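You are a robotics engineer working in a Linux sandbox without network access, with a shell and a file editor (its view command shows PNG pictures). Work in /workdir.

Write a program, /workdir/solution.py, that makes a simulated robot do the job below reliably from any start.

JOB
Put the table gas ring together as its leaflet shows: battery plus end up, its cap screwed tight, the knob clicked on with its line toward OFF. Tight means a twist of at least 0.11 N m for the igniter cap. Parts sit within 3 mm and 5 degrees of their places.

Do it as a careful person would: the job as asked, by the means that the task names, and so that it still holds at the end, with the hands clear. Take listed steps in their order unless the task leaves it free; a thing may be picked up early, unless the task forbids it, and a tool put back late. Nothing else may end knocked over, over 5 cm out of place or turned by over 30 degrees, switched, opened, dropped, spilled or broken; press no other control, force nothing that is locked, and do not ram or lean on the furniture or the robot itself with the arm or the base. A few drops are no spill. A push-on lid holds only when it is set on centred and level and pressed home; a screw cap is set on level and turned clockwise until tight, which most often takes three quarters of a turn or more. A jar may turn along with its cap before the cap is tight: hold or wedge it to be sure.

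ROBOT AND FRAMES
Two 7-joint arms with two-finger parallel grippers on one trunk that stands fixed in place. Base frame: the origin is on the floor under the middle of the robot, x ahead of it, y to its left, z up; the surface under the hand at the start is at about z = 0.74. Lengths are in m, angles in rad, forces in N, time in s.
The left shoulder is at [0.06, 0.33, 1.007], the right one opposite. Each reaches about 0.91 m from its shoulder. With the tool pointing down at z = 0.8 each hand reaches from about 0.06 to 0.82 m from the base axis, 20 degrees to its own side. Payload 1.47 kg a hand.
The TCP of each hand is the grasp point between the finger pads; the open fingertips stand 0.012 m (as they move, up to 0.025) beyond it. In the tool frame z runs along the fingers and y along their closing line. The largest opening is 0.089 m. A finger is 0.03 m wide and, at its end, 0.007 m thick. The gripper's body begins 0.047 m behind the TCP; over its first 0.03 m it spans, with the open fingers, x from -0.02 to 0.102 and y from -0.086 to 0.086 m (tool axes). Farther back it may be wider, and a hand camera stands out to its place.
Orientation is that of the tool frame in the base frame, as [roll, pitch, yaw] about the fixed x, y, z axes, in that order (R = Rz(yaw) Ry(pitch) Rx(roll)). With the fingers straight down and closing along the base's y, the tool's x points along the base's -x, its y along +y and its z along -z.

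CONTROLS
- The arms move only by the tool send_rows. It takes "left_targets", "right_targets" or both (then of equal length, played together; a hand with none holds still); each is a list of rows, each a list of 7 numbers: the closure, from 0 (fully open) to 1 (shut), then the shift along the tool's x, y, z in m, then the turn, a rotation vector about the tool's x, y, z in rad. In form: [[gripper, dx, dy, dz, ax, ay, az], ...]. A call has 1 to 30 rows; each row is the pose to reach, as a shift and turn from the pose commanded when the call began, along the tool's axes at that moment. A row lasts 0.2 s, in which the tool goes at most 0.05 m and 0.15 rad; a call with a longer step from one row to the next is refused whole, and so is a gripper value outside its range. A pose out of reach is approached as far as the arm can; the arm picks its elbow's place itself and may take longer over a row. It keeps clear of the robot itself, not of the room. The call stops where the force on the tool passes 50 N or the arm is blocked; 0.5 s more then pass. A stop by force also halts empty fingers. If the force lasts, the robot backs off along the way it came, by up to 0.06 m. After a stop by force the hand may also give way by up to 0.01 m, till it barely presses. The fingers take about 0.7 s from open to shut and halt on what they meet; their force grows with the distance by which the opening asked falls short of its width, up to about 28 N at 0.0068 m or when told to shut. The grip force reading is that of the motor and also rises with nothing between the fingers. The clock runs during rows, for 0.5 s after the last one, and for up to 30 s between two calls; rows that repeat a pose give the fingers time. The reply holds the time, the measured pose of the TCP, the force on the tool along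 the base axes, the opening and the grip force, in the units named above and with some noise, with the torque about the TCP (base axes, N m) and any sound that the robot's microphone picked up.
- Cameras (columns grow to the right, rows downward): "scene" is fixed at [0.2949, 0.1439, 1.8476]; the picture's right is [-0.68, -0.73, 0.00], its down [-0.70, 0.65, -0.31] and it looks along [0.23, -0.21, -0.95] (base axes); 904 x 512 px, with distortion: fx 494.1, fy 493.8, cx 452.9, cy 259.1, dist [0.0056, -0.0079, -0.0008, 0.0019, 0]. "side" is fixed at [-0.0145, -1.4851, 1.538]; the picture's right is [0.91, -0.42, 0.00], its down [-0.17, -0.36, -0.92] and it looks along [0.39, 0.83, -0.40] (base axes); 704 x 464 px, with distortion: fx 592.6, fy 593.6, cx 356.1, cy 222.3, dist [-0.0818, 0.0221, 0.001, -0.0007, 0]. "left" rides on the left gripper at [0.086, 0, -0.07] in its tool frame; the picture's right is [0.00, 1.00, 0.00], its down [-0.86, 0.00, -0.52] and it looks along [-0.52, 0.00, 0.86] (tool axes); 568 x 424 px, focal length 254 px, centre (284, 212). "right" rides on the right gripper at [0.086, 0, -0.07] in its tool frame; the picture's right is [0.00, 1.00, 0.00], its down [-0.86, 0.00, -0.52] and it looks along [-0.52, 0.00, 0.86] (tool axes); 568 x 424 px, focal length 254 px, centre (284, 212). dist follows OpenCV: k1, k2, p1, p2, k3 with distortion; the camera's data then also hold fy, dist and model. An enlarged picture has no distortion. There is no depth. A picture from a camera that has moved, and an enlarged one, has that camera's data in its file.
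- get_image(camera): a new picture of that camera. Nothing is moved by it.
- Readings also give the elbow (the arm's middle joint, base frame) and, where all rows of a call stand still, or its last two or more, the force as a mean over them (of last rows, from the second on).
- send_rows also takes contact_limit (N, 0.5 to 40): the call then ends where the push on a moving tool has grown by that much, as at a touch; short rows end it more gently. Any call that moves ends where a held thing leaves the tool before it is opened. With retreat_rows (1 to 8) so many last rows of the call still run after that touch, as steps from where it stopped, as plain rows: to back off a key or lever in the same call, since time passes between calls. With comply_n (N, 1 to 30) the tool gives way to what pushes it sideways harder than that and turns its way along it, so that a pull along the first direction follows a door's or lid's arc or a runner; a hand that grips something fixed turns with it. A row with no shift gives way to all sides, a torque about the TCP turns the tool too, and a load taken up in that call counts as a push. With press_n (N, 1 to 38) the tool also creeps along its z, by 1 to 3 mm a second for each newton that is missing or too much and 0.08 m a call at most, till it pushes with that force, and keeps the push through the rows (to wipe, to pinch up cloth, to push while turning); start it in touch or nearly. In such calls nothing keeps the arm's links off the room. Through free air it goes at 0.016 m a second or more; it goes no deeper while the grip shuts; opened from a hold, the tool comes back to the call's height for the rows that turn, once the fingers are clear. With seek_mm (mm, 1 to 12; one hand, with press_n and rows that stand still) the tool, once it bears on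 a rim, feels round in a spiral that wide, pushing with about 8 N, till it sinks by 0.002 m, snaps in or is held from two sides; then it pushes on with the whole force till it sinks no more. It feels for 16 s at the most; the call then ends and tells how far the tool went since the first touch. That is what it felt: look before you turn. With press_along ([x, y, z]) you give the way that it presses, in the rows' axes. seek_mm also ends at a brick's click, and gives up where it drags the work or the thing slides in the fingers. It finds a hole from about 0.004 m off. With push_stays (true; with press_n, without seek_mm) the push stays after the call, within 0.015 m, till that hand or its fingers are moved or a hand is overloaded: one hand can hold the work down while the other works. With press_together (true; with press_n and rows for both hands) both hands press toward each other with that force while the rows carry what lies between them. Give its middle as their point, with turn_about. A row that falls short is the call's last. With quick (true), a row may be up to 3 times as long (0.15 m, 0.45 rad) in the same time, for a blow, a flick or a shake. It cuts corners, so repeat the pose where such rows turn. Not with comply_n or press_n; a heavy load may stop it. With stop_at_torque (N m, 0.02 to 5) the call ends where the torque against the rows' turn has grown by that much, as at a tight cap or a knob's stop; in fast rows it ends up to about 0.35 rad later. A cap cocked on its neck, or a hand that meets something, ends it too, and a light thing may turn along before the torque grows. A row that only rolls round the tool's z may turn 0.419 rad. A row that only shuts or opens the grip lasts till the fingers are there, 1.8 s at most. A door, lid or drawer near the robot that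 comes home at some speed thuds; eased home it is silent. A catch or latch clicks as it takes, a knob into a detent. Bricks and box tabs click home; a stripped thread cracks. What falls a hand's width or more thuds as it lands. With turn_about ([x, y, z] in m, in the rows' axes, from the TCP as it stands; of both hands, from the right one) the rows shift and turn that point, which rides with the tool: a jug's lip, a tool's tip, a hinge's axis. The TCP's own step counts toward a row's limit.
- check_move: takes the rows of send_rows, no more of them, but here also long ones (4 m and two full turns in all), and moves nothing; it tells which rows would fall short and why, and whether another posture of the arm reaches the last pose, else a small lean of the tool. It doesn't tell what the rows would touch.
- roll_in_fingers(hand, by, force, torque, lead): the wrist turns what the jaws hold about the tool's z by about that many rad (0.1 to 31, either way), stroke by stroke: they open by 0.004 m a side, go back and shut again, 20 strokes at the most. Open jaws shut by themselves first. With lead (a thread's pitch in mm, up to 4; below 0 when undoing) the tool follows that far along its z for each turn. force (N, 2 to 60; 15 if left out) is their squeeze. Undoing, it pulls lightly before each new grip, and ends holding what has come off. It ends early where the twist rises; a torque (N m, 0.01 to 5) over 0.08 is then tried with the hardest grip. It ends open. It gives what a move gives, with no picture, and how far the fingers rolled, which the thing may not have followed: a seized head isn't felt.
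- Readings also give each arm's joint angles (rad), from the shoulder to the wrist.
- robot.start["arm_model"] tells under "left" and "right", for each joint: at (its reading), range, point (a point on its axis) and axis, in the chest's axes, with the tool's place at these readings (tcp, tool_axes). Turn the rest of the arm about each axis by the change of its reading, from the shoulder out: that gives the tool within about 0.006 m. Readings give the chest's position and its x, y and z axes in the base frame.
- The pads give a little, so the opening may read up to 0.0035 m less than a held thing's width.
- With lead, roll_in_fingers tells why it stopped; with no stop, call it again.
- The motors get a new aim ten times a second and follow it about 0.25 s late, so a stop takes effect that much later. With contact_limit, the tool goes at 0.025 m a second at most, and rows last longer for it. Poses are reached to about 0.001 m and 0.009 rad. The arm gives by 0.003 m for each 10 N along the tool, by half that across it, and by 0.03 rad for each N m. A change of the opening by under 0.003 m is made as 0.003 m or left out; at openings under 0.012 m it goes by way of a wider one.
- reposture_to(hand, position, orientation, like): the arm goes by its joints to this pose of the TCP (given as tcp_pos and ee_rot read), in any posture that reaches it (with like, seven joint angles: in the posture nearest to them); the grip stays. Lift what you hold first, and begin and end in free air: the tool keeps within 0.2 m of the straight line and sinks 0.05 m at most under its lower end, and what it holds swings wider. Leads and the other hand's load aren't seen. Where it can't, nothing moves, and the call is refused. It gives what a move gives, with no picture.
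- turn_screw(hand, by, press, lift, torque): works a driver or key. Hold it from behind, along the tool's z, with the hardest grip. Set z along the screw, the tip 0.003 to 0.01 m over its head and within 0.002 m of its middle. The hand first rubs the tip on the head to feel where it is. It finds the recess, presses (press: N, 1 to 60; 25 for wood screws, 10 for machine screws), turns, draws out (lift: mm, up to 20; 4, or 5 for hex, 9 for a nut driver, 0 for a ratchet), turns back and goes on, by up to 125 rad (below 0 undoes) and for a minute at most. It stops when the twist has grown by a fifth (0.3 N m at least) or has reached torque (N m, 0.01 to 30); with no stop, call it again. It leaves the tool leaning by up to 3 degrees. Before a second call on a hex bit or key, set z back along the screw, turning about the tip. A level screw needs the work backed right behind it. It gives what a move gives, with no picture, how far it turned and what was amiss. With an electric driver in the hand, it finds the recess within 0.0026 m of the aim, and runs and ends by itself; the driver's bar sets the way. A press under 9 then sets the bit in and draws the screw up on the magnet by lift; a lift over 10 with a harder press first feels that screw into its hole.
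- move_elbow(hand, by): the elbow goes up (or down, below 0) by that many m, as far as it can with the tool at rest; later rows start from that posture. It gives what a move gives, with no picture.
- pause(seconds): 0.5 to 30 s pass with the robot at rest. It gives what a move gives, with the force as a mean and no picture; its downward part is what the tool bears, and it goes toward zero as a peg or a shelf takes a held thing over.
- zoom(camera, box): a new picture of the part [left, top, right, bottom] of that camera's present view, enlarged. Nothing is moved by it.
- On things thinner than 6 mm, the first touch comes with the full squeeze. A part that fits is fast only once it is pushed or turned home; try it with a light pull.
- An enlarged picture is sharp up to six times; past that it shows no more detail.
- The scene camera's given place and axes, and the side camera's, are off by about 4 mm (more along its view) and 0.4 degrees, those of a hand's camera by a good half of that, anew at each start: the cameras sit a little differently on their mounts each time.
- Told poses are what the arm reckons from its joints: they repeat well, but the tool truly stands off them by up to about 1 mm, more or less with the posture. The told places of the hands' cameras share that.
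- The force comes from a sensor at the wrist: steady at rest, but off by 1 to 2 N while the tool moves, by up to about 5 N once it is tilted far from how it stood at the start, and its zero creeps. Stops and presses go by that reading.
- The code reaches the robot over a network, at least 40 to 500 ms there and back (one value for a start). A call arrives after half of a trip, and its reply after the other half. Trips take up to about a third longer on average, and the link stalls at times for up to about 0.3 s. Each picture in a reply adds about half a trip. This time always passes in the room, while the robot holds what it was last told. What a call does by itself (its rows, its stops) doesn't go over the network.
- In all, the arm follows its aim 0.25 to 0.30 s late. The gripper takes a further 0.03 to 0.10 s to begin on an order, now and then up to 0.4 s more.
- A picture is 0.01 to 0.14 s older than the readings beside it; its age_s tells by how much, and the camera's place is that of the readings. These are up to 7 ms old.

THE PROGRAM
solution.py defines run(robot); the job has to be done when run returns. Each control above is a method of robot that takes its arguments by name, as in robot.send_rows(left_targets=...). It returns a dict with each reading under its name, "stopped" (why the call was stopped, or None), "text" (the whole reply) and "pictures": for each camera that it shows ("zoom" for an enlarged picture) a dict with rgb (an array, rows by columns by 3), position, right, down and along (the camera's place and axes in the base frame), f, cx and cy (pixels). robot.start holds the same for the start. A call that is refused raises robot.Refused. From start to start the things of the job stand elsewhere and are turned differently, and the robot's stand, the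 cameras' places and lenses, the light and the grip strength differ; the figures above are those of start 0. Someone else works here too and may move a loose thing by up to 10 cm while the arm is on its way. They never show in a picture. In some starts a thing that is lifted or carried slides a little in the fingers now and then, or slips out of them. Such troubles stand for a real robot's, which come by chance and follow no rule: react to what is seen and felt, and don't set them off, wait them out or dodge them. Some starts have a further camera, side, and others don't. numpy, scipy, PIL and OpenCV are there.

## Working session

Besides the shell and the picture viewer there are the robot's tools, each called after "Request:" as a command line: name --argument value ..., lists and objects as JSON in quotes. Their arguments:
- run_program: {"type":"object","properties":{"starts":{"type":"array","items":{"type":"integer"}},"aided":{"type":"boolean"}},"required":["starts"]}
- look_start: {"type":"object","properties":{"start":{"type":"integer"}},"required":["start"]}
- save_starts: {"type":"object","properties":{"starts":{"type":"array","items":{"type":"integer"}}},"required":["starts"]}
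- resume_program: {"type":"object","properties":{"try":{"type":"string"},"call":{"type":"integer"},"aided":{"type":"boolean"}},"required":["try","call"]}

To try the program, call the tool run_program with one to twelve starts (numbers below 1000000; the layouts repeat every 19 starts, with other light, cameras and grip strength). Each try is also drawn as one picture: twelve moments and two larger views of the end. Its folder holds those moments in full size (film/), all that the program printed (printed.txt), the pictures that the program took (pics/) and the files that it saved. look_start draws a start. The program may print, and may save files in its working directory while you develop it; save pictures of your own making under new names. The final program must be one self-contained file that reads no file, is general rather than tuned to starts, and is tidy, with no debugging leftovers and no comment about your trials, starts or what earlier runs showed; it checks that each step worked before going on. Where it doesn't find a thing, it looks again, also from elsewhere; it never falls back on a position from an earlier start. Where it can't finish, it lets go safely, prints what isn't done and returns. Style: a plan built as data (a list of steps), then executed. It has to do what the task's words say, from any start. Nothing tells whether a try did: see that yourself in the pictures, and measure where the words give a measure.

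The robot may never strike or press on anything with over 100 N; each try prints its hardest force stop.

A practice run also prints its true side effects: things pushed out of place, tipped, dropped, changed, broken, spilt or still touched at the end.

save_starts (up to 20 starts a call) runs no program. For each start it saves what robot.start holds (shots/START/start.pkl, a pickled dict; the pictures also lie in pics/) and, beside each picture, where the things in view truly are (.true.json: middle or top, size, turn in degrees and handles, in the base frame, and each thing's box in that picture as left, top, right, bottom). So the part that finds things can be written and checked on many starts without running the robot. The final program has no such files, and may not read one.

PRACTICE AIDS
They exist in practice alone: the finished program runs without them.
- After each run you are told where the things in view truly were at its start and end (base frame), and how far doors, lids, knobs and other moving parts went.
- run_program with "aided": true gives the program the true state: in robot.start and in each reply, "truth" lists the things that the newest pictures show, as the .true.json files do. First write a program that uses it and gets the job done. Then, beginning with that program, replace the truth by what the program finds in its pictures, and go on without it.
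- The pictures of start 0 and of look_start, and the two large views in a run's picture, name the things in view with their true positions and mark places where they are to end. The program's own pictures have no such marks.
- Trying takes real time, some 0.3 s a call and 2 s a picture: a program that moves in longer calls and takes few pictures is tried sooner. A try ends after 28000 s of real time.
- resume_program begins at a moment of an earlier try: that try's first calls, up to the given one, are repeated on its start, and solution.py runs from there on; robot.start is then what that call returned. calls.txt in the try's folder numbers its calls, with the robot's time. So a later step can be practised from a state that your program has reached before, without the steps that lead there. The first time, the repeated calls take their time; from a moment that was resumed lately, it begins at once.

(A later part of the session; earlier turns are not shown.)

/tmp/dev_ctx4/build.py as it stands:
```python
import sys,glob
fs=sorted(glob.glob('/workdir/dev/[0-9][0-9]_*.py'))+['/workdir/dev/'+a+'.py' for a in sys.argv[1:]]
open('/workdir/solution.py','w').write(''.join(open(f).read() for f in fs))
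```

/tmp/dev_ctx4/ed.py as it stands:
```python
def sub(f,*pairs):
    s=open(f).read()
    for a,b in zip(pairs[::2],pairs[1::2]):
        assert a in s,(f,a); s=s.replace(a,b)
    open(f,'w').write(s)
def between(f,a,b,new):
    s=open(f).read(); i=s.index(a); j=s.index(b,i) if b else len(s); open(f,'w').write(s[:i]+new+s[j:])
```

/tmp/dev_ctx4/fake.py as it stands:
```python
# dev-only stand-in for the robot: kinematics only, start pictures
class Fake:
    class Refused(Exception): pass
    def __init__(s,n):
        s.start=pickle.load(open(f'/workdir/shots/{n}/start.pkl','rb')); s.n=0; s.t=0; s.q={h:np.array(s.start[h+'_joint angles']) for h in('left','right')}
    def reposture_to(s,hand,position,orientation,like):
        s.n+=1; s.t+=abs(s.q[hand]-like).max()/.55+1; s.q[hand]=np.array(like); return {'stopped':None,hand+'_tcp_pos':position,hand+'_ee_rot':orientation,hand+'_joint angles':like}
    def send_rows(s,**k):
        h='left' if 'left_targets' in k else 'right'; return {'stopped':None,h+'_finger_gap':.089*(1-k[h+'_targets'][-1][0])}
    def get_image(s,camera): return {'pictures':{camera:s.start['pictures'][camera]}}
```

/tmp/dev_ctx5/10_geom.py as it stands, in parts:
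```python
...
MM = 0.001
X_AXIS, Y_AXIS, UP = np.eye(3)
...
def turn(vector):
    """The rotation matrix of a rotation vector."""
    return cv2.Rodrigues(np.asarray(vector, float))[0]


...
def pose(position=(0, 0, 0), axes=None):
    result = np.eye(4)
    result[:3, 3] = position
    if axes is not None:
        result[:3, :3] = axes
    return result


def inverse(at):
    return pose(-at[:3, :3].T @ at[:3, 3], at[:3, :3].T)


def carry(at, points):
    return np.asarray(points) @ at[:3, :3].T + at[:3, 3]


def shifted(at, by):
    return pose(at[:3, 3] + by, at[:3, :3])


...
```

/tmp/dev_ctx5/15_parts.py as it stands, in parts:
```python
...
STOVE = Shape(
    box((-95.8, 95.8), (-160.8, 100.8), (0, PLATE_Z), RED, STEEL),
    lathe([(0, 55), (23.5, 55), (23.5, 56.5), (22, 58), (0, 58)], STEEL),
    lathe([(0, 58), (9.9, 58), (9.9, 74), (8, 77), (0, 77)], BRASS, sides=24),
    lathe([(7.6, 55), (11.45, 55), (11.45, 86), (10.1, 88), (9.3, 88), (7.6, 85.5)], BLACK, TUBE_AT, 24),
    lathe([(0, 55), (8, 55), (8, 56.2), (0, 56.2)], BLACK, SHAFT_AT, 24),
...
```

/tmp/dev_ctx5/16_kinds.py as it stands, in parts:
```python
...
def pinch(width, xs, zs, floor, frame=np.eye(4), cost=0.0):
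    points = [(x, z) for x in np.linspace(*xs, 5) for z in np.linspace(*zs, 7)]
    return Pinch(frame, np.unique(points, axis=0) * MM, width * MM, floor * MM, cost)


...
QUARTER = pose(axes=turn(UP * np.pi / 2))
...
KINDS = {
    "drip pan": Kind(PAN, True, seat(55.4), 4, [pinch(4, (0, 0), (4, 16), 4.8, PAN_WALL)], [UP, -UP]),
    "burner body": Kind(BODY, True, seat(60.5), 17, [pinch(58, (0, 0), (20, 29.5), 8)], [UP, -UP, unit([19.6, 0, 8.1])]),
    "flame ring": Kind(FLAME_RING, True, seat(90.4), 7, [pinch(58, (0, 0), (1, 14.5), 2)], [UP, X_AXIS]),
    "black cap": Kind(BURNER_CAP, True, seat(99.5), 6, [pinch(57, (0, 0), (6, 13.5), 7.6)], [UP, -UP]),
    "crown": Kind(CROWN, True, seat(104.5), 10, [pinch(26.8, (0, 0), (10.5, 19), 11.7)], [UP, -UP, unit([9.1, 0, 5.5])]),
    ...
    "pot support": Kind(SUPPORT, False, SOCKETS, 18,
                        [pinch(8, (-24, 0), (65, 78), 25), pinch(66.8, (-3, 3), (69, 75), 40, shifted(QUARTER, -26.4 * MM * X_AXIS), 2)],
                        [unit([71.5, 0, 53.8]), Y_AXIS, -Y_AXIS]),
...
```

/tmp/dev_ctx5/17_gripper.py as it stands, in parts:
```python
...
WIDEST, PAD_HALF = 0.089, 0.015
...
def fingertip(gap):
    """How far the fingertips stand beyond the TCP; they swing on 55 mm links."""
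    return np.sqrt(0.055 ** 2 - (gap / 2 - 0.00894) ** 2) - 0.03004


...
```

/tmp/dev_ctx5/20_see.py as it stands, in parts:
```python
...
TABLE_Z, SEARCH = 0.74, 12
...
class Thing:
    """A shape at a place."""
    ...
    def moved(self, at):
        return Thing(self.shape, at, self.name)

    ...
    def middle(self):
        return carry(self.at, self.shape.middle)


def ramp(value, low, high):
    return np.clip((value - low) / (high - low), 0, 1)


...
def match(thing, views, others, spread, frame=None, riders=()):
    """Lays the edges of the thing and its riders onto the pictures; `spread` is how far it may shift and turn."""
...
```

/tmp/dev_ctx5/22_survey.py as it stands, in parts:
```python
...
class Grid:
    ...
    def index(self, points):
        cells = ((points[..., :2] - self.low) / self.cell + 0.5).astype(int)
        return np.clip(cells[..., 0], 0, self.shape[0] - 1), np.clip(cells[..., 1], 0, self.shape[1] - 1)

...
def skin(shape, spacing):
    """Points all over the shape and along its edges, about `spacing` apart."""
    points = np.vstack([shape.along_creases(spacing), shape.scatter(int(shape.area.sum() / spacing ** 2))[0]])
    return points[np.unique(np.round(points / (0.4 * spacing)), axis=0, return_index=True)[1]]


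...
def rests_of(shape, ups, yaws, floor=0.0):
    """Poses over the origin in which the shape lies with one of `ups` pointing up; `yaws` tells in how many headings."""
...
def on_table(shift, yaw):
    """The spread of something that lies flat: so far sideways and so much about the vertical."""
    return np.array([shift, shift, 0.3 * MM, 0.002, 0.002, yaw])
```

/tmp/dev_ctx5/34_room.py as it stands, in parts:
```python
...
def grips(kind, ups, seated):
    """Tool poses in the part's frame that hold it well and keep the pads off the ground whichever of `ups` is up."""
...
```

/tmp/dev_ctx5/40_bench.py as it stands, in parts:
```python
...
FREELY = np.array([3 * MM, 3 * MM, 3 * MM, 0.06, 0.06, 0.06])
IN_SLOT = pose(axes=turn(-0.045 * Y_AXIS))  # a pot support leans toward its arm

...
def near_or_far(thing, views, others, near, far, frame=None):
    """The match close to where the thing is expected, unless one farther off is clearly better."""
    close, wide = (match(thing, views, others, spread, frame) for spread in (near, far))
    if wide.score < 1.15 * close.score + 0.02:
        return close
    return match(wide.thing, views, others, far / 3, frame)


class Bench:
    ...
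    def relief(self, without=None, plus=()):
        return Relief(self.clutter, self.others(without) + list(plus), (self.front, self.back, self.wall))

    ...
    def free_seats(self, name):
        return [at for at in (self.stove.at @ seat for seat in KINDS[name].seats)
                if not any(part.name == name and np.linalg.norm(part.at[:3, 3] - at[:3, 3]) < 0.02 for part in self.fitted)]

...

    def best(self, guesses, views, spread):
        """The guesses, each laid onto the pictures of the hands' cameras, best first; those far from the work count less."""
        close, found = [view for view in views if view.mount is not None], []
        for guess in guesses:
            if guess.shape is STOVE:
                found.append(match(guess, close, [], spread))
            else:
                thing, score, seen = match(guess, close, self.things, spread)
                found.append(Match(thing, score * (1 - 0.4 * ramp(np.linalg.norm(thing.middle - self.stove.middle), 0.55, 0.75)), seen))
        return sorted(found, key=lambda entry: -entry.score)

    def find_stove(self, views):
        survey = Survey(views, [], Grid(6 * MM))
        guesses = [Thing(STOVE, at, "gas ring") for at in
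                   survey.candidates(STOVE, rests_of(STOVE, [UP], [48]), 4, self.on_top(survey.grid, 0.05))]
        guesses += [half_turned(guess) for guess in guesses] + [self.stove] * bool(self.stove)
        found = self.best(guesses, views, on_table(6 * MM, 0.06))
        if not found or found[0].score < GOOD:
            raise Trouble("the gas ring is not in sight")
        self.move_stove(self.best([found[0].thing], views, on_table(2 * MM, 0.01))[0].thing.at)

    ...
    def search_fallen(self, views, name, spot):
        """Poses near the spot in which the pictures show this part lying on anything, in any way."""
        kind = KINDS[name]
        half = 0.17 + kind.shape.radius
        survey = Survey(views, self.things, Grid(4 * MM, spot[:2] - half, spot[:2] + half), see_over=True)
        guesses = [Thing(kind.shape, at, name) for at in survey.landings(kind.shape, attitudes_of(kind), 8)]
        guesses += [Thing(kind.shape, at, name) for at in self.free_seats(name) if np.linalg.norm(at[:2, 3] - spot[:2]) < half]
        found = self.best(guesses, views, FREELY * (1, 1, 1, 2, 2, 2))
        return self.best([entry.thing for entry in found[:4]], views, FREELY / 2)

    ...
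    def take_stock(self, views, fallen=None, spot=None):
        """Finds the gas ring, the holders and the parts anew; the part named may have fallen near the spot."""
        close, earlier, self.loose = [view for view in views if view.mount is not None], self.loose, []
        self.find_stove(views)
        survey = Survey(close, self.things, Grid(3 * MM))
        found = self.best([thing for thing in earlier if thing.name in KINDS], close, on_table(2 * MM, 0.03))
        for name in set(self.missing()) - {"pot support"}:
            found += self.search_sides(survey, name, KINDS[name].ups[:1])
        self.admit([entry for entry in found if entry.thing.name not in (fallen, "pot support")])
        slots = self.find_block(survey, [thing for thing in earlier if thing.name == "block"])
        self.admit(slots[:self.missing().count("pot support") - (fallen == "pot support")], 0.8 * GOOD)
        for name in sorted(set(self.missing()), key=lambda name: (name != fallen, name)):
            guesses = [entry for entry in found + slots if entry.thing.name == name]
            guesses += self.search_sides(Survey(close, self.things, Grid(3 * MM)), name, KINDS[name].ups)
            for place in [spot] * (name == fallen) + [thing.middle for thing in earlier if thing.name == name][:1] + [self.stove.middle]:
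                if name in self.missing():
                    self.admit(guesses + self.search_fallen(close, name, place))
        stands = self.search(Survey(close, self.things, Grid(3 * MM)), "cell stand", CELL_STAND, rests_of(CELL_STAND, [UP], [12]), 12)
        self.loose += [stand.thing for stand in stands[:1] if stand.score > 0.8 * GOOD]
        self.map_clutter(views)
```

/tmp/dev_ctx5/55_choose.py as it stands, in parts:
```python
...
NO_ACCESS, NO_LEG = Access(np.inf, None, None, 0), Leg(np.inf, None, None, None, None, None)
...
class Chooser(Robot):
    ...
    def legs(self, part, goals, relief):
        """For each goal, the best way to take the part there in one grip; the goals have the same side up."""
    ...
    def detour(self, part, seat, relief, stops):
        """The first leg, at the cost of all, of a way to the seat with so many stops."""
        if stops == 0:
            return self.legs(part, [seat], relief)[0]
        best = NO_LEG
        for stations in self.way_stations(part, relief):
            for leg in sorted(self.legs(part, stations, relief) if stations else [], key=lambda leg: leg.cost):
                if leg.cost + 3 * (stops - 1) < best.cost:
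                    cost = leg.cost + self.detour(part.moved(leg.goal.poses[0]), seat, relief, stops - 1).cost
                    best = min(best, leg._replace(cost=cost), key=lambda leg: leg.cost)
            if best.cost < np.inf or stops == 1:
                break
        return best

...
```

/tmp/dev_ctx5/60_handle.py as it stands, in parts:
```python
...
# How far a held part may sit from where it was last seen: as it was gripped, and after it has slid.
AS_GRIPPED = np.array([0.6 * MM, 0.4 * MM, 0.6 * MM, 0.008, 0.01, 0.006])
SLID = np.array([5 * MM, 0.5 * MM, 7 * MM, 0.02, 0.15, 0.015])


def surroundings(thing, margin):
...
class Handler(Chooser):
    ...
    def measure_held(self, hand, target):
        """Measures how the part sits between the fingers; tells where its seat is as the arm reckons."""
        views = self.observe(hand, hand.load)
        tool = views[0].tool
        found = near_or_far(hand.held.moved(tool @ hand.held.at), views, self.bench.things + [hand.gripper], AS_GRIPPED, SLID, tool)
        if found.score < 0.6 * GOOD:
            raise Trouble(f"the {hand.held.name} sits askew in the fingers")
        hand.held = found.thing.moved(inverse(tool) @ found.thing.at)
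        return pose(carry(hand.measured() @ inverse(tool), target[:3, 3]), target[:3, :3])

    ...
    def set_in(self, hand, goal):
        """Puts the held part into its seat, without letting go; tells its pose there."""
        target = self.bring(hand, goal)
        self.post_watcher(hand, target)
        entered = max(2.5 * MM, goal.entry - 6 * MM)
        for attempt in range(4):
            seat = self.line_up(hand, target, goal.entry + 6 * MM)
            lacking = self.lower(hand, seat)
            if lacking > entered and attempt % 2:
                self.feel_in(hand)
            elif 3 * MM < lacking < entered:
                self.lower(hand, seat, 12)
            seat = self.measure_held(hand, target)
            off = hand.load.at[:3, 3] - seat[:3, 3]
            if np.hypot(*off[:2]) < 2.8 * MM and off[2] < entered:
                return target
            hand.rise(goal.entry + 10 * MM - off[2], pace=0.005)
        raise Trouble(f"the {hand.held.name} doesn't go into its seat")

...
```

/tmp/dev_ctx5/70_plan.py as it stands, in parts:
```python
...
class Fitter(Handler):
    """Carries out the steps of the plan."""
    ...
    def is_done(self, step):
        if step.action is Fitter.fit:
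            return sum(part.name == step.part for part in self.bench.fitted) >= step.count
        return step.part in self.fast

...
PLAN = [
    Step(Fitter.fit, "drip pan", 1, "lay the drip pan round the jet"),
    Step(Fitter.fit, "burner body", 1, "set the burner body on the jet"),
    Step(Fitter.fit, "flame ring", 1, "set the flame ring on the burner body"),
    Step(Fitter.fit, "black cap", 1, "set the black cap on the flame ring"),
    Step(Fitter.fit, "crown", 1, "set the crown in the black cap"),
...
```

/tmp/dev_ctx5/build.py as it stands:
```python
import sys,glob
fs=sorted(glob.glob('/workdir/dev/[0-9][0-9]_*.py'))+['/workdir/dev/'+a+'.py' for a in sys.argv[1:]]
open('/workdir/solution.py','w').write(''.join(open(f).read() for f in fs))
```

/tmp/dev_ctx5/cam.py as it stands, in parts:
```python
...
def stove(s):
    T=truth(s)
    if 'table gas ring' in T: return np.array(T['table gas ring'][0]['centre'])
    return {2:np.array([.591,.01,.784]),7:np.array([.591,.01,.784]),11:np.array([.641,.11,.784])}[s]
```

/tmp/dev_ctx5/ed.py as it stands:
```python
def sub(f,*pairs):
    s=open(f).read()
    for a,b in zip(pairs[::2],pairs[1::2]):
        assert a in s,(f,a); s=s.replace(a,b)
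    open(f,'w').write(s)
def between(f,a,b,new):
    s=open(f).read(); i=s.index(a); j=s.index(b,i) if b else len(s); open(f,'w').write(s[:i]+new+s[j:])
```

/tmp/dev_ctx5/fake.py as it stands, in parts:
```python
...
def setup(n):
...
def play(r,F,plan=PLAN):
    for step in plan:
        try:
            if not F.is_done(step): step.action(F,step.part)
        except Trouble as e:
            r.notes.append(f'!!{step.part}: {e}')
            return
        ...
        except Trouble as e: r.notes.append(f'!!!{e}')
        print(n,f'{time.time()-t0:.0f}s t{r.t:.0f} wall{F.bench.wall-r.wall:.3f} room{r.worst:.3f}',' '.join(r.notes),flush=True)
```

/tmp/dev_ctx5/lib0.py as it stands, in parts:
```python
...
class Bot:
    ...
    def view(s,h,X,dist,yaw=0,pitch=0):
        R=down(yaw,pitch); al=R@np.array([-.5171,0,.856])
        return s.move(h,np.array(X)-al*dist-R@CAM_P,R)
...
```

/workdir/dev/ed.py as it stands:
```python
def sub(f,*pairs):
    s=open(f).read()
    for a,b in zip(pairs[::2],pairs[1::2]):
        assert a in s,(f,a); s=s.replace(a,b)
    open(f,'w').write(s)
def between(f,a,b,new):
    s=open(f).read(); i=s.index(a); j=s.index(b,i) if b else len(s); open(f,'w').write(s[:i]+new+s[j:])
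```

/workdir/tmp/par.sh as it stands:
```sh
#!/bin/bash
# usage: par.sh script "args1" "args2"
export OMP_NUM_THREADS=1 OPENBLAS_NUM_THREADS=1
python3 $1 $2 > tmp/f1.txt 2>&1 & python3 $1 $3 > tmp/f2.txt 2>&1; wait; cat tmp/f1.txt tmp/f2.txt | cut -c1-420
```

```bash
cd /workdir && cat > tmp/e.py <<'EOF'
exec(open('dev/ed.py').read())
between('dev/40_bench.py','    def best(self','    def find_stove','''    def plausibility(self, found):
        """Less than 1 for a match that is far from the work, rests on few edges or lies within the gas ring."""
        inside = abs(carry(inverse(self.stove.at) @ found.thing.at, found.thing.shape.points) - HOUSING_MIDDLE) < HOUSING_HALF
        far = ramp(np.linalg.norm(found.thing.middle - self.stove.middle), 0.55, 0.75)
        return (1 - 0.4 * far) * ramp(found.seen, 10, 70) * (not inside.all(axis=1).any())

    def best(self, guesses, views, spread):
        """The guesses, each laid onto the pictures of the hands' cameras, best first."""
        close, found = [view for view in views if view.mount is not None], []
        for guess in guesses:
            entry = match(guess, close, [] if guess.shape is STOVE else self.things, spread)
            found.append(entry if guess.shape is STOVE else entry._replace(score=entry.score * self.plausibility(entry)))
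        return sorted(found, key=lambda entry: -entry.score)

''')
sub('dev/40_bench.py','''IN_SLOT = ''','''HOUSING_MIDDLE, HOUSING_HALF = np.array([0, -30, 20]) * MM, np.array([90, 125, 29]) * MM
IN_SLOT = ''',
'''        guesses += [Thing(kind.shape, at, name) for at in self.free_seats(name) if np.linalg.norm(at[:2, 3] - spot[:2]) < half]
''','''        guesses += [Thing(kind.shape, shifted(at, UP * height), name) for at in self.free_seats(name)
                    for height in np.arange(0, kind.entry, 7) * MM if np.linalg.norm(at[:2, 3] - spot[:2]) < half]
''',
'''        found = self.best([thing for thing in earlier if thing.name in KINDS], close, on_table(2 * MM, 0.03))
''','''        found = self.best([thing for thing in earlier if thing.name in KINDS], close, FREELY / 2)
''')
sub('dev/60_handle.py','''AS_GRIPPED = np.array([0.6 * MM, 0.4 * MM, 0.6 * MM, 0.008, 0.01, 0.006])
SLID = np.array([5 * MM, 0.5 * MM, 7 * MM, 0.02, 0.15, 0.015])
''','''AS_GRIPPED = np.array([0.6 * MM, 0.4 * MM, 0.6 * MM, 0.008, 0.01, 0.006])
SLID = np.array([5 * MM, 0.5 * MM, 7 * MM, 0.02, 0.15, 0.015])
BETWEEN_PADS = np.array([1, 0.1, 1, 0.05, 1, 0.05])  # what is gripped across its middle stays centred and square to the pads
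''',
'''        tool = views[0].tool
        found = near_or_far(hand.held.moved(tool @ hand.held.at), views, self.bench.things + [hand.gripper], AS_GRIPPED, SLID, tool)
''','''        tool, play = views[0].tool, BETWEEN_PADS if hand.held_gap > 5 * MM else 1
        found = near_or_far(hand.held.moved(tool @ hand.held.at), views, self.bench.things + [hand.gripper],
                            AS_GRIPPED * play, SLID * play, tool)
''',
'''            if np.hypot(*off[:2]) < 2.8 * MM and off[2] < entered:
''','''            if np.hypot(*off[:2]) < 4.5 * MM and off[2] < (entered if attempt > 1 else min(entered, 4 * MM)):
''')
EOF
python3 tmp/e.py && grep -h "LEG\|send . .* g " runs/018_start21/log.txt | awk '/LEG/{n=$3" "$4} /send/{for(i=1;i<=NF;i++) if($i=="g"){g=$(i+1)}; if(!(n in m)||g<m[n]) m[n]=g} END{for(k in m) print k,m[k]}'; cat dev/34_room.py
```

```text
 88.7
knob right 11.9
black cap 56.8
wind shield 4.8
drip pan 4.4
battery right 13.9
crown right 26.9
burner body 57.5
pot support 8.2
flame ring 57.1
igniter cap 30.9


# ---------------------------------------------------------------- keeping clear of things

def gripper_skin(gap):
    return skin(gripper(round(gap, 3)), 0.011)


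def carry_all(poses, points):
    return points @ poses[:, :3, :3].transpose(0, 2, 1) + poses[:, None, :3, 3]


class Relief:
    """How high the table and all that stands on it reach, with several margins to the side."""
    GRID = Grid(2 * MM)
    TIGHT, NEAR, WIDE, ARM = 2, 4, 9, 28

    def __init__(self, clutter, things, edges):
        heights = np.maximum(clutter, self.GRID.heights(things))
        (self.front, self.back, self.wall), self.maps = edges, {}
        for cells in (self.TIGHT, self.NEAR, self.WIDE, self.ARM):
            form = cv2.MORPH_RECT if cells == self.ARM else cv2.MORPH_ELLIPSE
            self.maps[cells] = TABLE_Z + cv2.dilate(heights, cv2.getStructuringElement(form, (2 * cells + 1,) * 2))

    def headroom(self, points, margin):
        """How far the lowest of each set of points stays above what is under it."""
        return (points[..., 2] - self.maps[margin][self.GRID.index(points)]).min(axis=-1)

    def from_wall(self, centres, radii=0.0):
        """How far each set of balls stays from the walls and within the known room; the left wall has a doorway."""
        x, y = centres[..., 0], centres[..., 1]
        doorway = 0.048 * ramp(self.front - x - radii, 0.045, 0.09)
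        return (np.min([self.wall + doorway - y, self.back - x, y - self.GRID.low[1], x + 0.25], axis=0) - radii).min(axis=-1)


def arm_balls(chain, joints):
    """Centres and radii of balls that cover an arm and its gripper, and the tool's poses."""
    tools, links, _, _ = chain.forward(joints)
    on_tool = np.array([(0, 0, -0.08, 0.07), (0.08, 0, -0.09, 0.035), (0, 0, -0.015, 0.05)])
    return (np.concatenate([chain.balls(links), carry_all(tools, on_tool[:, :3])], axis=1),
            np.r_[chain.BALLS[:, 4], on_tool[:, 3]], tools)


def arm_room(chain, joints, relief, other):
    """For each posture: how far the links stay from the wall, from what is on the table and from the other arm."""
    centres, radii, _ = arm_balls(chain, joints)
    links = len(chain.BALLS)
    others, other_radii = other
    return np.min([relief.from_wall(centres, radii),
                   relief.headroom(centres[:, :links] - np.outer(radii[:links], UP), Relief.ARM) + 0.015,
                   (np.linalg.norm(centres[:, :, None] - others, axis=3) - radii[:, None] - other_radii).min(axis=(1, 2)) - 0.01],
                  axis=0)


def stances(chain, targets, rises, relief, other):
    """The best posture over each target, `rises` above it, from which the arm can go down to it; and its cost."""
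    elbows = np.repeat([[0], [-0.5], [0.5], [-1.0], [1.0]], len(targets), axis=1).ravel()
    low = np.tile(targets, (5, 1, 1))
    high = low.copy()
    high[:, 2, 3] += np.tile(rises, 5)
    below, valid = chain.postures(low, elbows)
    above, arrived = chain.solve(below, high, 5, keep_elbow=True)
    slack = np.minimum(chain.slack(below), chain.slack(above))
    bend = np.minimum(abs(below[:, 5]), abs(above[:, 5]))
    room = np.minimum(arm_room(chain, below, relief, other), arm_room(chain, above, relief, other))
    cost = 0.2 * abs(elbows) + ramp(slack, 0.45, 0.1) + ramp(bend, 0.7, 0.3) + 1.5 * ramp(room, 0.07, 0.02)
    cost = np.where(valid & arrived & (slack > 0.1) & (bend > 0.3) & (room > 0.02), cost, np.inf).reshape(5, -1)
    return above.reshape(5, -1, 7)[cost.argmin(axis=0), np.arange(len(targets))], cost.min(axis=0)


def straight_ways(chain, start, end):
    """Lists of postures that take the tool up, straight across and down again, the lowest first."""
    ends = np.array([start, end])
    tools = chain.forward(ends)[0]
    for level in np.arange(tools[:, 2, 3].min(), max(tools[:, 2, 3].max(), 1.15) + 0.03, 0.015):
        raised = tools.copy()
        raised[:, 2, 3] = np.maximum(tools[:, 2, 3], level)
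        lifted, arrived = chain.solve(ends, raised, 8, keep_elbow=True)
        lifted[~arrived] = ends[~arrived]
        for pieces in (1, 2, 4):
            vias = np.linspace(*lifted, pieces + 1)
            straight = chain.forward(vias)[0]
            straight[:, :3, 3] = np.linspace(*straight[[0, -1], :3, 3], pieces + 1)
            vias, arrived = chain.solve(vias, straight, 8, keep_elbow=True)
            swung = chain.forward((vias[1:] + vias[:-1]) / 2)[0][:, 2, 3] - (straight[1:, 2, 3] + straight[:-1, 2, 3]) / 2
            if arrived.all() and abs(swung).max() < 0.025:
                yield [start, *(via for via in vias if abs(via - ends).max(axis=1).min() > 0.01), end]


def roundabout_way(start, end, free):
    """Grows a tree of free moves from either end till the two meet; gives the shortened way, or None."""
    trees, scatter = ([[start]], [[end]]), np.random.default_rng(0)
    for k in range(900):
        wish = start + scatter.uniform() * (end - start) + scatter.normal(0, 0.55, 7)
        branch = min(trees[k % 2], key=lambda branch: np.linalg.norm(branch[-1] - wish))
        step = branch[-1] + unit(wish - branch[-1]) * scatter.uniform(0.1, 0.6)
        if not free(branch[-1], step):
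            continue
        trees[k % 2].append(branch + [step])
        opposite = min(trees[1 - k % 2], key=lambda branch: np.linalg.norm(branch[-1] - step))
        if free(step, opposite[-1]):
            rest, way = (branch + [step] + opposite[::-1])[::1 - 2 * (k % 2)], []
            while len(rest) > 1:
                way.append(rest[0])
                rest = rest[next((n for n in range(len(rest) - 1, 1, -1) if free(rest[0], rest[n])), 1):]
            return way + rest
    return None


def route(chain, start, target, joints, load, relief, other):
    """Poses and postures by which the arm gets to a target with its load of points, or None."""
    def gaps(postures):
        """By how much more than their margins the load clears the things and the wall, and the arm clears all."""
        tools = chain.forward(postures)[0]
        points = carry_all(tools, load)
        return np.c_[relief.headroom(points, Relief.NEAR) - 6 * MM, relief.from_wall(points) - 0.015,
                     arm_room(chain, postures, relief, other) - 0.015], tools[:, 2, 3]

    def free(a, b):
        """Whether this move keeps the margins, or at least comes no nearer than the arm is at the route's ends."""
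        along, heights = gaps(np.linspace(a, b, int(abs(b - a).max() / 0.03) + 3))
        least = np.minimum(at_ends.min(axis=0) - 2 * MM, 0)
        least[0] = min([0] + [gap[0] - MM for gap, end in zip(at_ends, (start, joints)) if end is a or end is b])
        return (along > least).all() and heights.min() > heights[[0, -1]].min() - 0.04 and chain.slack(b[None])[0] > 0.03

    at_ends = gaps(np.array([start, joints]))[0]
    way = next((way for way in straight_ways(chain, start, joints) if all(map(free, way, way[1:]))), None)
    way = way or roundabout_way(start, joints, free)
    return way and [(chain.forward(via[None])[0][0], via) for via in way[1:-1]] + [(target, joints)]


# ---------------------------------------------------------------- choosing grips

Grip = namedtuple("Grip", "tool width cost")
SPINS = np.array([pose(axes=turn(UP * a)) for a in np.radians(np.arange(0, 360, 15))])


def level_spin(at):
    """The same pose of a round part, spun about its own axis till its y lies level."""
    if abs(at[2, 2]) > 0.995:
        return at
    return at @ pose(axes=turn(UP * np.arctan2(at[2, 1], at[2, 0])))


def variants(kind, at):
    """All the poses in which the part looks the same."""
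    return level_spin(at) @ SPINS if kind.round else at[None]


def grips(kind, ups, seated):
    """Tool poses in the part's frame that hold it well and keep the pads off the ground whichever of `ups` is up."""
    sideways, depth = (a.ravel() * MM for a in np.meshgrid(np.arange(-12, 12.1, 1.0), np.arange(1, 30, 0.25)))
    result = []
    for spot in kind.pinches:
        centre = spot.points.mean(axis=0)
        floors = [(UP, spot.floor)] * seated + [(up, (kind.shape.points @ up).min() + 2 * MM) for up in ups]
        tip = fingertip(spot.width)
        corners = np.array([(x * PAD_HALF, y * (spot.width / 2 + 7 * MM), tip) for x in (-1, 1) for y in (-1, 1)])
        for pitch in np.radians(np.arange(-180, 180, 15)):
            lean = spot.frame @ pose((centre[0], 0, centre[1]), turn(Y_AXIS * (pitch + np.pi)))
            shifts = np.c_[-sideways, np.zeros_like(depth), depth - tip]
            covered = (spot.points - centre) @ turn(Y_AXIS * (pitch + np.pi))[::2, ::2]
            inside = np.minimum(PAD_HALF - abs(covered[:, 0] + sideways[:, None]), depth[:, None] - covered[:, 1])
            merit = ramp(inside, 0, 4 * MM).mean(axis=1) - 8 * abs(sideways) - 3 * depth
            reach = carry(lean, shifts[:, None] + corners)
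            for up, floor in floors:
                merit[(reach @ up).min(axis=1) < floor] = -1
            if merit.max() > 0.1:
                tool = lean @ pose(shifts[merit.argmax()])
                result += [Grip(tool @ SPINS[flip], spot.width, spot.cost + 2 * (1 - merit.max())) for flip in (0, 12)]
    return result


def tilt_cost(tools, lean):
    """What it costs to have the fingers point other than straight down; their closing line has to be about level."""
    tilt = np.arccos(np.clip(-tools[:, 2, 2], -1, 1))
    return np.where((tilt < lean) & (abs(tools[:, 2, 1]) < 0.3), tilt + tilt ** 2, np.inf)


def fit_cost(tools, gap, relief):
    """What it costs for the gripper to stand at these poses with this opening; infinite where it doesn't fit."""
    points = carry_all(tools, gripper_skin(gap))
    tight, near, wide = (relief.headroom(points, margin) < 0.7 * MM for margin in (Relief.TIGHT, Relief.NEAR, Relief.WIDE))
    return np.where(tight | (relief.from_wall(points) < 0.015), np.inf, 0.8 * near + 0.3 * wide)
```

```bash
cd /workdir && cat > tmp/e.py <<'EOF'
exec(open('dev/ed.py').read())
sub('dev/60_handle.py','BETWEEN_PADS if hand.held_gap > 5 * MM else 1','BETWEEN_PADS if abs(hand.held.middle[1]) < 0.03 else 1')
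sub('dev/16_kinds.py','''[pinch(8, (-24, 0), (65, 78), 25), pinch(66.8, (-3, 3), (69, 75), 40, shifted(QUARTER, -26.4 * MM * X_AXIS), 2)],''',
'''[pinch(8, (-24, 0), (65, 78), 25), pinch(14, (-3, 3), (28, 40), 100, QUARTER, 1),
                         pinch(66.8, (-3, 3), (69, 75), 40, shifted(QUARTER, -26.4 * MM * X_AXIS), 2)],''')
sub('dev/55_choose.py','''        """The first leg, at the cost of all, of a way to the seat with so many stops."""
        if stops == 0:
            return self.legs(part, [seat], relief)[0]
        best = NO_LEG
''','''        """The first leg, at the cost of all, of a way to the seat with so many stops at the most."""
        best = self.legs(part, [seat], relief)[0]
        if stops == 0 or best.cost < np.inf:
            return best
''')
EOF
python3 tmp/e.py; cat > dev/lying.py <<'EOF'
# dev-only: can a part that has fallen at a random place be brought to its seat? (kinematics only)
exec(open('/workdir/dev/fake.py').read())
def prepared(n,name,count):
    r,F=setup(n); B=F.bench
    for step in PLAN:
        if step.action is not Fitter.fit: continue
        p=next(t for t in B.loose if t.name==step.part); B.loose.remove(p)
        if step.part==name and step.count==count: return r,F,p,step
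        B.fitted.append(p.moved(B.free_seats(step.part)[rng.integers(len(B.free_seats(step.part)))]))
for a in sys.argv[1:]:
    name,k,N=a.split(':'); name=next(x for x in KINDS if name in x); up=KINDS[name].ups[int(k)] if k!='f' else -UP
    rng=np.random.default_rng(1); ok=0
    for i in range(int(N)):
        n=int(rng.integers(19)); r,F,p,step=prepared(n,name,int(rng.integers(1,5)) if 'supp' in name else 1); B=F.bench; rel=B.relief()
        while True:
            u=rng.uniform(); xy=p.middle[:2]*u+(1-u)*B.stove.middle[:2]+rng.normal(0,.06,2)
            at=shifted(pose(axes=turn(UP*rng.uniform(0,6.3)))@rests_of(p.shape,[up],[1])[0],np.r_[xy,TABLE_Z])
            pts=carry(at,skin(p.shape,.004)); h=rel.maps[2][rel.GRID.index(pts)]
            if h.max()-h.min()<.002 and xy[0]>B.front+.03 and h.max()<.8: break
        B.loose.append(p.moved(shifted(at,UP*(h.min()-TABLE_Z)))); t0=time.time(); play(r,F,[step]); good=F.is_done(step); ok+=good
        print(a,n,'ok' if good else 'FAIL',((xy-B.stove.at[:2,3])*1000).round(),round(h.min()-TABLE_Z,3),f'{time.time()-t0:.0f}s',' '.join(r.notes),flush=True) if not good or '-v' in os.environ.get('V','') else None
    print(a,name,ok,'/',N,flush=True)
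EOF
time V=-v tmp/par.sh dev/lying.py "supp:1:10" "supp:0:4 supp:2:6"
```

```text
supp:1:10 8 ok [  10. -314.] 0.0 1s supp:r2.9/32
supp:1:10 15 ok [ -34. -258.] 0.0 1s supp:r1.1/3
supp:1:10 6 FAIL [ -35. -289.] 0.0 5s !!pot support: no hand can take the pot support to its place
supp:1:10 11 ok [ 111. -127.] 0.0 2s supp:r3.1/15
supp:1:10 3 ok [ 161. -233.] 0.0 1s supp:r0.7/3
supp:1:10 12 ok [ 172. -328.] 0.0 1s supp:r1.7/18
supp:1:10 0 FAIL [ 152. -133.] 0.0 1s !!pot support: no hand can take the pot support to its place
supp:1:10 1 ok [ -54. -228.] 0.0 2s supp:r1.4/18
supp:1:10 14 ok [ 163. -105.] 0.0 2s supp:r1.4/18
supp:1:10 4 ok [ 153. -146.] 0.0 1s supp:r1.7/18
supp:1:10 pot support 8 / 10
supp:0:4 8 ok [  27. -181.] 0.0 1s supp:r2.9/32
supp:0:4 8 ok [ -27. -141.] 0.055 1s supp:l2.2/53
supp:0:4 8 ok [  86. -285.] 0.01 1s supp:l2.6/38
supp:0:4 6 ok [  -7. -225.] 0.0 2s supp:l1.2/18
supp:0:4 pot support 4 / 4
supp:2:6 8 ok [  10. -314.] 0.0 1s supp:r2.9/32
supp:2:6 15 ok [ -34. -258.] 0.0 1s supp:r1.1/3
supp:2:6 6 FAIL [ -35. -289.] 0.0 6s !!pot support: no hand can take the pot support to its place
supp:2:6 11 ok [   3. -229.] 0.0 2s supp:r3.1/15
supp:2:6 6 ok [ 223. -248.] 0.0 1s supp:r1.6/18
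supp:2:6 9 FAIL [  17. -262.] 0.0 1s !!pot support: no hand can take the pot support to its place
supp:2:6 pot support 4 / 6
real	0m32.306s
user	1m2.593s
sys	0m0.741s
```

```bash
cd /workdir && python3 - <<'EOF'
exec(open('dev/ed.py').read())
sub('dev/lying.py',"int(rng.integers(1,5)) if 'supp' in name else 1); B=F.bench; rel=B.relief()","4 if 'supp' in name else 1); B=F.bench; rel=B.relief()",
"B.fitted.append(p.moved(B.free_seats(step.part)[rng.integers(len(B.free_seats(step.part)))]))","B.fitted.append(p.moved(max(B.free_seats(step.part),key=lambda at:at[0,3]+.3*abs(at[1,3])+rng.normal()*.05)))")
EOF
time V=-v tmp/par.sh dev/lying.py "supp:1:12" "supp:0:5 supp:2:8"
```

```text
supp:1:12 8 FAIL [ -18. -381.] 0.0 4s !!pot support: no hand can take the pot support to its place
supp:1:12 9 FAIL [ -41. -331.] 0.0 4s !!pot support: no hand can take the pot support to its place
supp:1:12 6 FAIL [ 170. -422.] 0.0 5s !!pot support: no hand can take the pot support to its place
supp:1:12 16 FAIL [ -52. -278.] 0.0 5s !!pot support: no hand can take the pot support to its place
supp:1:12 4 FAIL [ -15. -297.] 0.0 6s !!pot support: no hand can take the pot support to its place
supp:1:12 15 FAIL [ -54. -222.] 0.0 5s !!pot support: no hand can take the pot support to its place
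supp:1:12 3 FAIL [ -55. -372.] 0.0 4s !!pot support: no hand can take the pot support to its place
supp:1:12 13 FAIL [ 182. -329.] 0.0 3s !!pot support: no hand can take the pot support to its place
supp:1:12 2 FAIL [ -32. -426.] 0.0 3s !!pot support: no hand can take the pot support to its place
supp:1:12 11 FAIL [   4. -525.] 0.0 1s !!pot support: no hand can take the pot support to its place
supp:1:12 16 FAIL [-120. -196.] 0.0 6s !!pot support: no hand can take the pot support to its place
supp:1:12 5 FAIL [ 150. -447.] 0.0 6s !!pot support: no hand can take the pot support to its place
supp:1:12 pot support 0 / 12
supp:0:5 8 ok [ -18. -381.] 0.0 3s supp*:r2.7/6 supp:l2.2/38
supp:0:5 9 ok [  72. -386.] 0.01 3s supp*:r3.0/6 supp:l2.4/53
supp:0:5 16 ok [ 136. -413.] 0.0 0s supp:r2.4/23
supp:0:5 15 ok [  79. -258.] 0.01 0s supp:l1.8/8
supp:0:5 13 ok [   1. -315.] 0.0 1s supp:l2.0/8
supp:0:5 pot support 5 / 5
supp:2:8 8 FAIL [ -18. -381.] 0.0 4s !!pot support: no hand can take the pot support to its place
supp:2:8 9 FAIL [ -41. -331.] 0.0 4s !!pot support: no hand can take the pot support to its place
supp:2:8 6 FAIL [ 170. -422.] 0.0 5s !!pot support: no hand can take the pot support to its place
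supp:2:8 16 FAIL [  36. -476.] 0.0 1s !!pot support: no hand can take the pot support to its place
supp:2:8 15 FAIL [ -42. -243.] 0.0 6s !!pot support: no hand can take the pot support to its place
supp:2:8 13 FAIL [ -20. -296.] 0.0 6s !!pot support: no hand can take the pot support to its place
supp:2:8 15 FAIL [ -55. -216.] 0.0 6s !!pot support: no hand can take the pot support to its place
supp:2:8 2 FAIL [  88. -494.] 0.0 3s !!pot support: no hand can take the pot support to its place
supp:2:8 pot support 0 / 8
real	1m8.163s
user	2m4.882s
sys	0m0.944s
```

```bash
cd /workdir && cat > tmp/e.py <<'EOF'
exec(open('dev/ed.py').read())
sub('dev/16_kinds.py','''pinch(66.8, (-3, 3), (69, 75), 40,''','''pinch(66.8, (-3, 3), (71.5, 73.5), 40,''')
EOF
python3 tmp/e.py; cat > tmp/g.py <<'EOF'
exec(open('/workdir/dev/dv.py').read())
k=KINDS['pot support']
for g in grips(k,[Y_AXIS,UP],True)[::2]:
    t=g.tool; tip=fingertip(g.width)
    print(g.width,round(g.cost,2),t[:3,2].round(2),(carry(t,[(x*PAD_HALF,0,tip) for x in(-1,1)])*1000).round(1).tolist())
EOF
python3 tmp/g.py;  V=-v tmp/par.sh dev/lying.py "supp:1:10" "supp:2:8"
```

```text
0.0668 2.24 [0.   0.26 0.97] [[-26.4, -2.0, 92.2], [-26.4, 27.0, 84.4]]
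0.0668 2.13 [0.   0.5  0.87] [[-26.4, -2.0, 99.1], [-26.4, 24.0, 84.1]]
0.0668 2.07 [0.   0.71 0.71] [[-26.4, -1.9, 91.8], [-26.4, 19.3, 70.6]]
0.0668 2.04 [0.   0.87 0.5 ] [[-26.4, -1.4, 89.0], [-26.4, 13.6, 63.0]]
0.0668 2.04 [0.   0.97 0.26] [[-26.4, 3.1, 88.9], [-26.4, 10.9, 59.9]]
0.0668 2.04 [0. 1. 0.] [[-26.4, 7.0, 87.5], [-26.4, 7.0, 57.5]]
0.0668 2.04 [ 0.    0.97 -0.26] [[-26.4, 10.9, 85.1], [-26.4, 3.1, 56.1]]
0.0668 2.04 [ 0.    0.87 -0.5 ] [[-26.4, 13.6, 82.0], [-26.4, -1.4, 56.0]]
0.0668 2.07 [ 0.    0.71 -0.71] [[-26.4, 19.3, 74.4], [-26.4, -1.9, 53.2]]
0.0668 2.13 [ 0.    0.5  -0.87] [[-26.4, 24.0, 60.9], [-26.4, -2.0, 45.9]]
0.0668 2.24 [ 0.    0.26 -0.97] [[-26.4, 27.0, 60.6], [-26.4, -2.0, 52.8]]
0.0668 3.46 [-0.   -0.97 -0.26] [[-26.4, 5.8, 46.1], [-26.4, -2.0, 75.1]]
0.0668 3.09 [-0. -1. -0.] [[-26.4, -1.7, 57.5], [-26.4, -1.8, 87.5]]
0.0668 3.46 [-0.   -0.97  0.26] [[-26.4, -2.0, 69.9], [-26.4, 5.8, 98.9]]
supp:1:10 8 FAIL [ -18. -381.] 0.0 4s !!pot support: no hand can take the pot support to its place
supp:1:10 9 FAIL [ -41. -331.] 0.0 4s !!pot support: no hand can take the pot support to its place
supp:1:10 6 FAIL [ 170. -422.] 0.0 5s !!pot support: no hand can take the pot support to its place
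supp:1:10 16 FAIL [ -52. -278.] 0.0 6s !!pot support: no hand can take the pot support to its place
supp:1:10 4 FAIL [ -15. -297.] 0.0 6s !!pot support: no hand can take the pot support to its place
supp:1:10 15 FAIL [ -54. -222.] 0.0 5s !!pot support: no hand can take the pot support to its place
supp:1:10 3 FAIL [ -55. -372.] 0.0 4s !!pot support: no hand can take the pot support to its place
supp:1:10 13 FAIL [ 182. -329.] 0.0 3s !!pot support: no hand can take the pot support to its place
supp:1:10 2 FAIL [ -32. -426.] 0.0 3s !!pot support: no hand can take the pot support to its place
supp:1:10 11 FAIL [   4. -525.] 0.0 1s !!pot support: no hand can take the pot support to its place
supp:1:10 pot support 0 / 10
supp:2:8 8 FAIL [ -18. -381.] 0.0 4s !!pot support: no hand can take the pot support to its place
supp:2:8 9 FAIL [ -41. -331.] 0.0 4s !!pot support: no hand can take the pot support to its place
supp:2:8 6 FAIL [ 170. -422.] 0.0 5s !!pot support: no hand can take the pot support to its place
supp:2:8 16 FAIL [  36. -476.] 0.0 1s !!pot support: no hand can take the pot support to its place
supp:2:8 15 FAIL [ -42. -243.] 0.0 6s !!pot support: no hand can take the pot support to its place
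supp:2:8 13 FAIL [ -20. -296.] 0.0 6s !!pot support: no hand can take the pot support to its place
supp:2:8 15 FAIL [ -55. -216.] 0.0 6s !!pot support: no hand can take the pot support to its place
supp:2:8 2 FAIL [  88. -494.] 0.0 3s !!pot support: no hand can take the pot support to its place
supp:2:8 pot support 0 / 8
```

```bash
cd /workdir && cat > tmp/e.py <<'EOF'
exec(open('dev/ed.py').read())
sub('dev/16_kinds.py','''pinch(66.8, (-3, 3), (71.5, 73.5), 40, shifted(QUARTER, -26.4 * MM * X_AXIS), 2)],''','''*[pinch(66.8, (face, 4 * face), (71, 74), 40, shifted(QUARTER, -26.4 * MM * X_AXIS), 2) for face in (-1, 1)]],''')
EOF
python3 tmp/e.py; python3 tmp/g.py | grep -- "-0\.[0-9]* -0";  V=-v tmp/par.sh dev/lying.py "supp:1:10" "supp:2:8"
```

```text
0.0668 2.77 [-0.   -0.26 -0.97] [[-26.4, 27.2, 60.4], [-26.4, -1.8, 68.2]]
0.0668 2.96 [-0.   -0.71 -0.71] [[-26.4, 19.3, 51.1], [-26.4, -1.9, 72.3]]
0.0668 2.9 [-0.   -0.87 -0.5 ] [[-26.4, 13.1, 48.6], [-26.4, -1.9, 74.6]]
0.0668 2.64 [-0.   -0.97 -0.26] [[-26.4, 5.8, 47.5], [-26.4, -1.9, 76.5]]
supp:1:10 8 ok [ -18. -381.] 0.0 8s supp*:r9.9/0 supp:r7.7/60
supp:1:10 9 ok [ -41. -331.] 0.0 8s supp*:r9.4/0 supp:l7.0/60
supp:1:10 6 ok [ 170. -422.] 0.0 7s supp*:r8.7/0 supp:r6.4/60
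supp:1:10 16 ok [ -52. -278.] 0.0 9s supp*:l9.3/0 supp:l6.7/60
supp:1:10 4 ok [ -15. -297.] 0.0 1s supp:r7.1/60
supp:1:10 15 ok [ -54. -222.] 0.0 8s supp*:l10.2/0 supp:r7.0/45
supp:1:10 3 ok [ -55. -372.] 0.0 1s supp:r7.9/60
supp:1:10 13 ok [ 182. -329.] 0.0 5s supp*:r9.5/0 supp:l6.5/60
supp:1:10 2 ok [ -32. -426.] 0.0 1s supp:r9.2/60
supp:1:10 11 FAIL [   4. -525.] 0.0 1s !!pot support: no hand can take the pot support to its place
supp:1:10 pot support 9 / 10
supp:2:8 8 ok [ -18. -381.] 0.0 1s supp:l7.3/45
supp:2:8 9 ok [ -41. -331.] 0.0 9s supp*:r9.6/0 supp:l7.2/59
supp:2:8 6 ok [ 170. -422.] 0.0 6s supp*:r9.5/0 supp:r7.4/59
supp:2:8 16 FAIL [  36. -476.] 0.0 1s !!pot support: no hand can take the pot support to its place
supp:2:8 15 ok [ -42. -243.] 0.0 10s supp*:l10.3/0 supp:l8.2/44
supp:2:8 13 ok [ -20. -296.] 0.0 9s supp*:l10.9/0 supp:r7.6/44
supp:2:8 15 ok [ -55. -216.] 0.0 9s supp*:l10.1/0 supp:r8.0/45
supp:2:8 2 ok [  88. -494.] 0.0 7s supp*:r14.6/30 supp:l8.5/60
supp:2:8 pot support 7 / 8
```

```bash
cd /workdir && python3 dev/build.py log && tmp/par.sh dev/fake.py "0 16" "7 11" | cut -c1-420
```

```text
0 22s t545 wall-0.008 room0.030 pan:l1.4/10 body:r0.1/0 ring:r1.0/0 cap:r1.3/0 crow:r3.6/29 shie:l1.8/0 (high 1.04) supp:r1.9/18 supp:r1.2/18 supp:r0.6/3 supp:r0.4/3 batt:r0.6/0 cap:l5.1/45 knob:l0.6/0
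16 21s t557 wall-0.002 room0.060 pan:l1.4/10 body:l0.5/0 ring:r3.3/29 cap:l1.0/0 crow:r4.1/29 shie:l1.3/0 supp:l1.2/18 supp:l1.4/18 supp:l2.3/32 supp:r0.5/3 batt:l0.6/0 cap:r3.5/45 knob:r0.8/0
7 23s t556 wall-0.008 room0.030 pan:l1.5/10 body:r0.3/0 ring:r1.8/14 cap:l1.2/0 crow:r1.1/0 shie:l2.2/0 supp:r1.2/18 supp:r0.9/3 supp:r0.7/3 supp:r0.3/3 batt:r0.6/0 cap:r4.0/45 knob:r1.5/0
11 27s t547 wall0.000 room0.056 pan:l1.4/10 body:r4.2/44 ring:r1.8/14 cap:r2.3/15 crow:l0.9/0 shie:l1.4/0 supp:l1.1/18 supp:l2.3/32 supp:r3.1/32 supp:r0.8/3 batt:l1.2/14 cap*:l4.2/14 cap:l3.5/45 knob:l0.6/0
```

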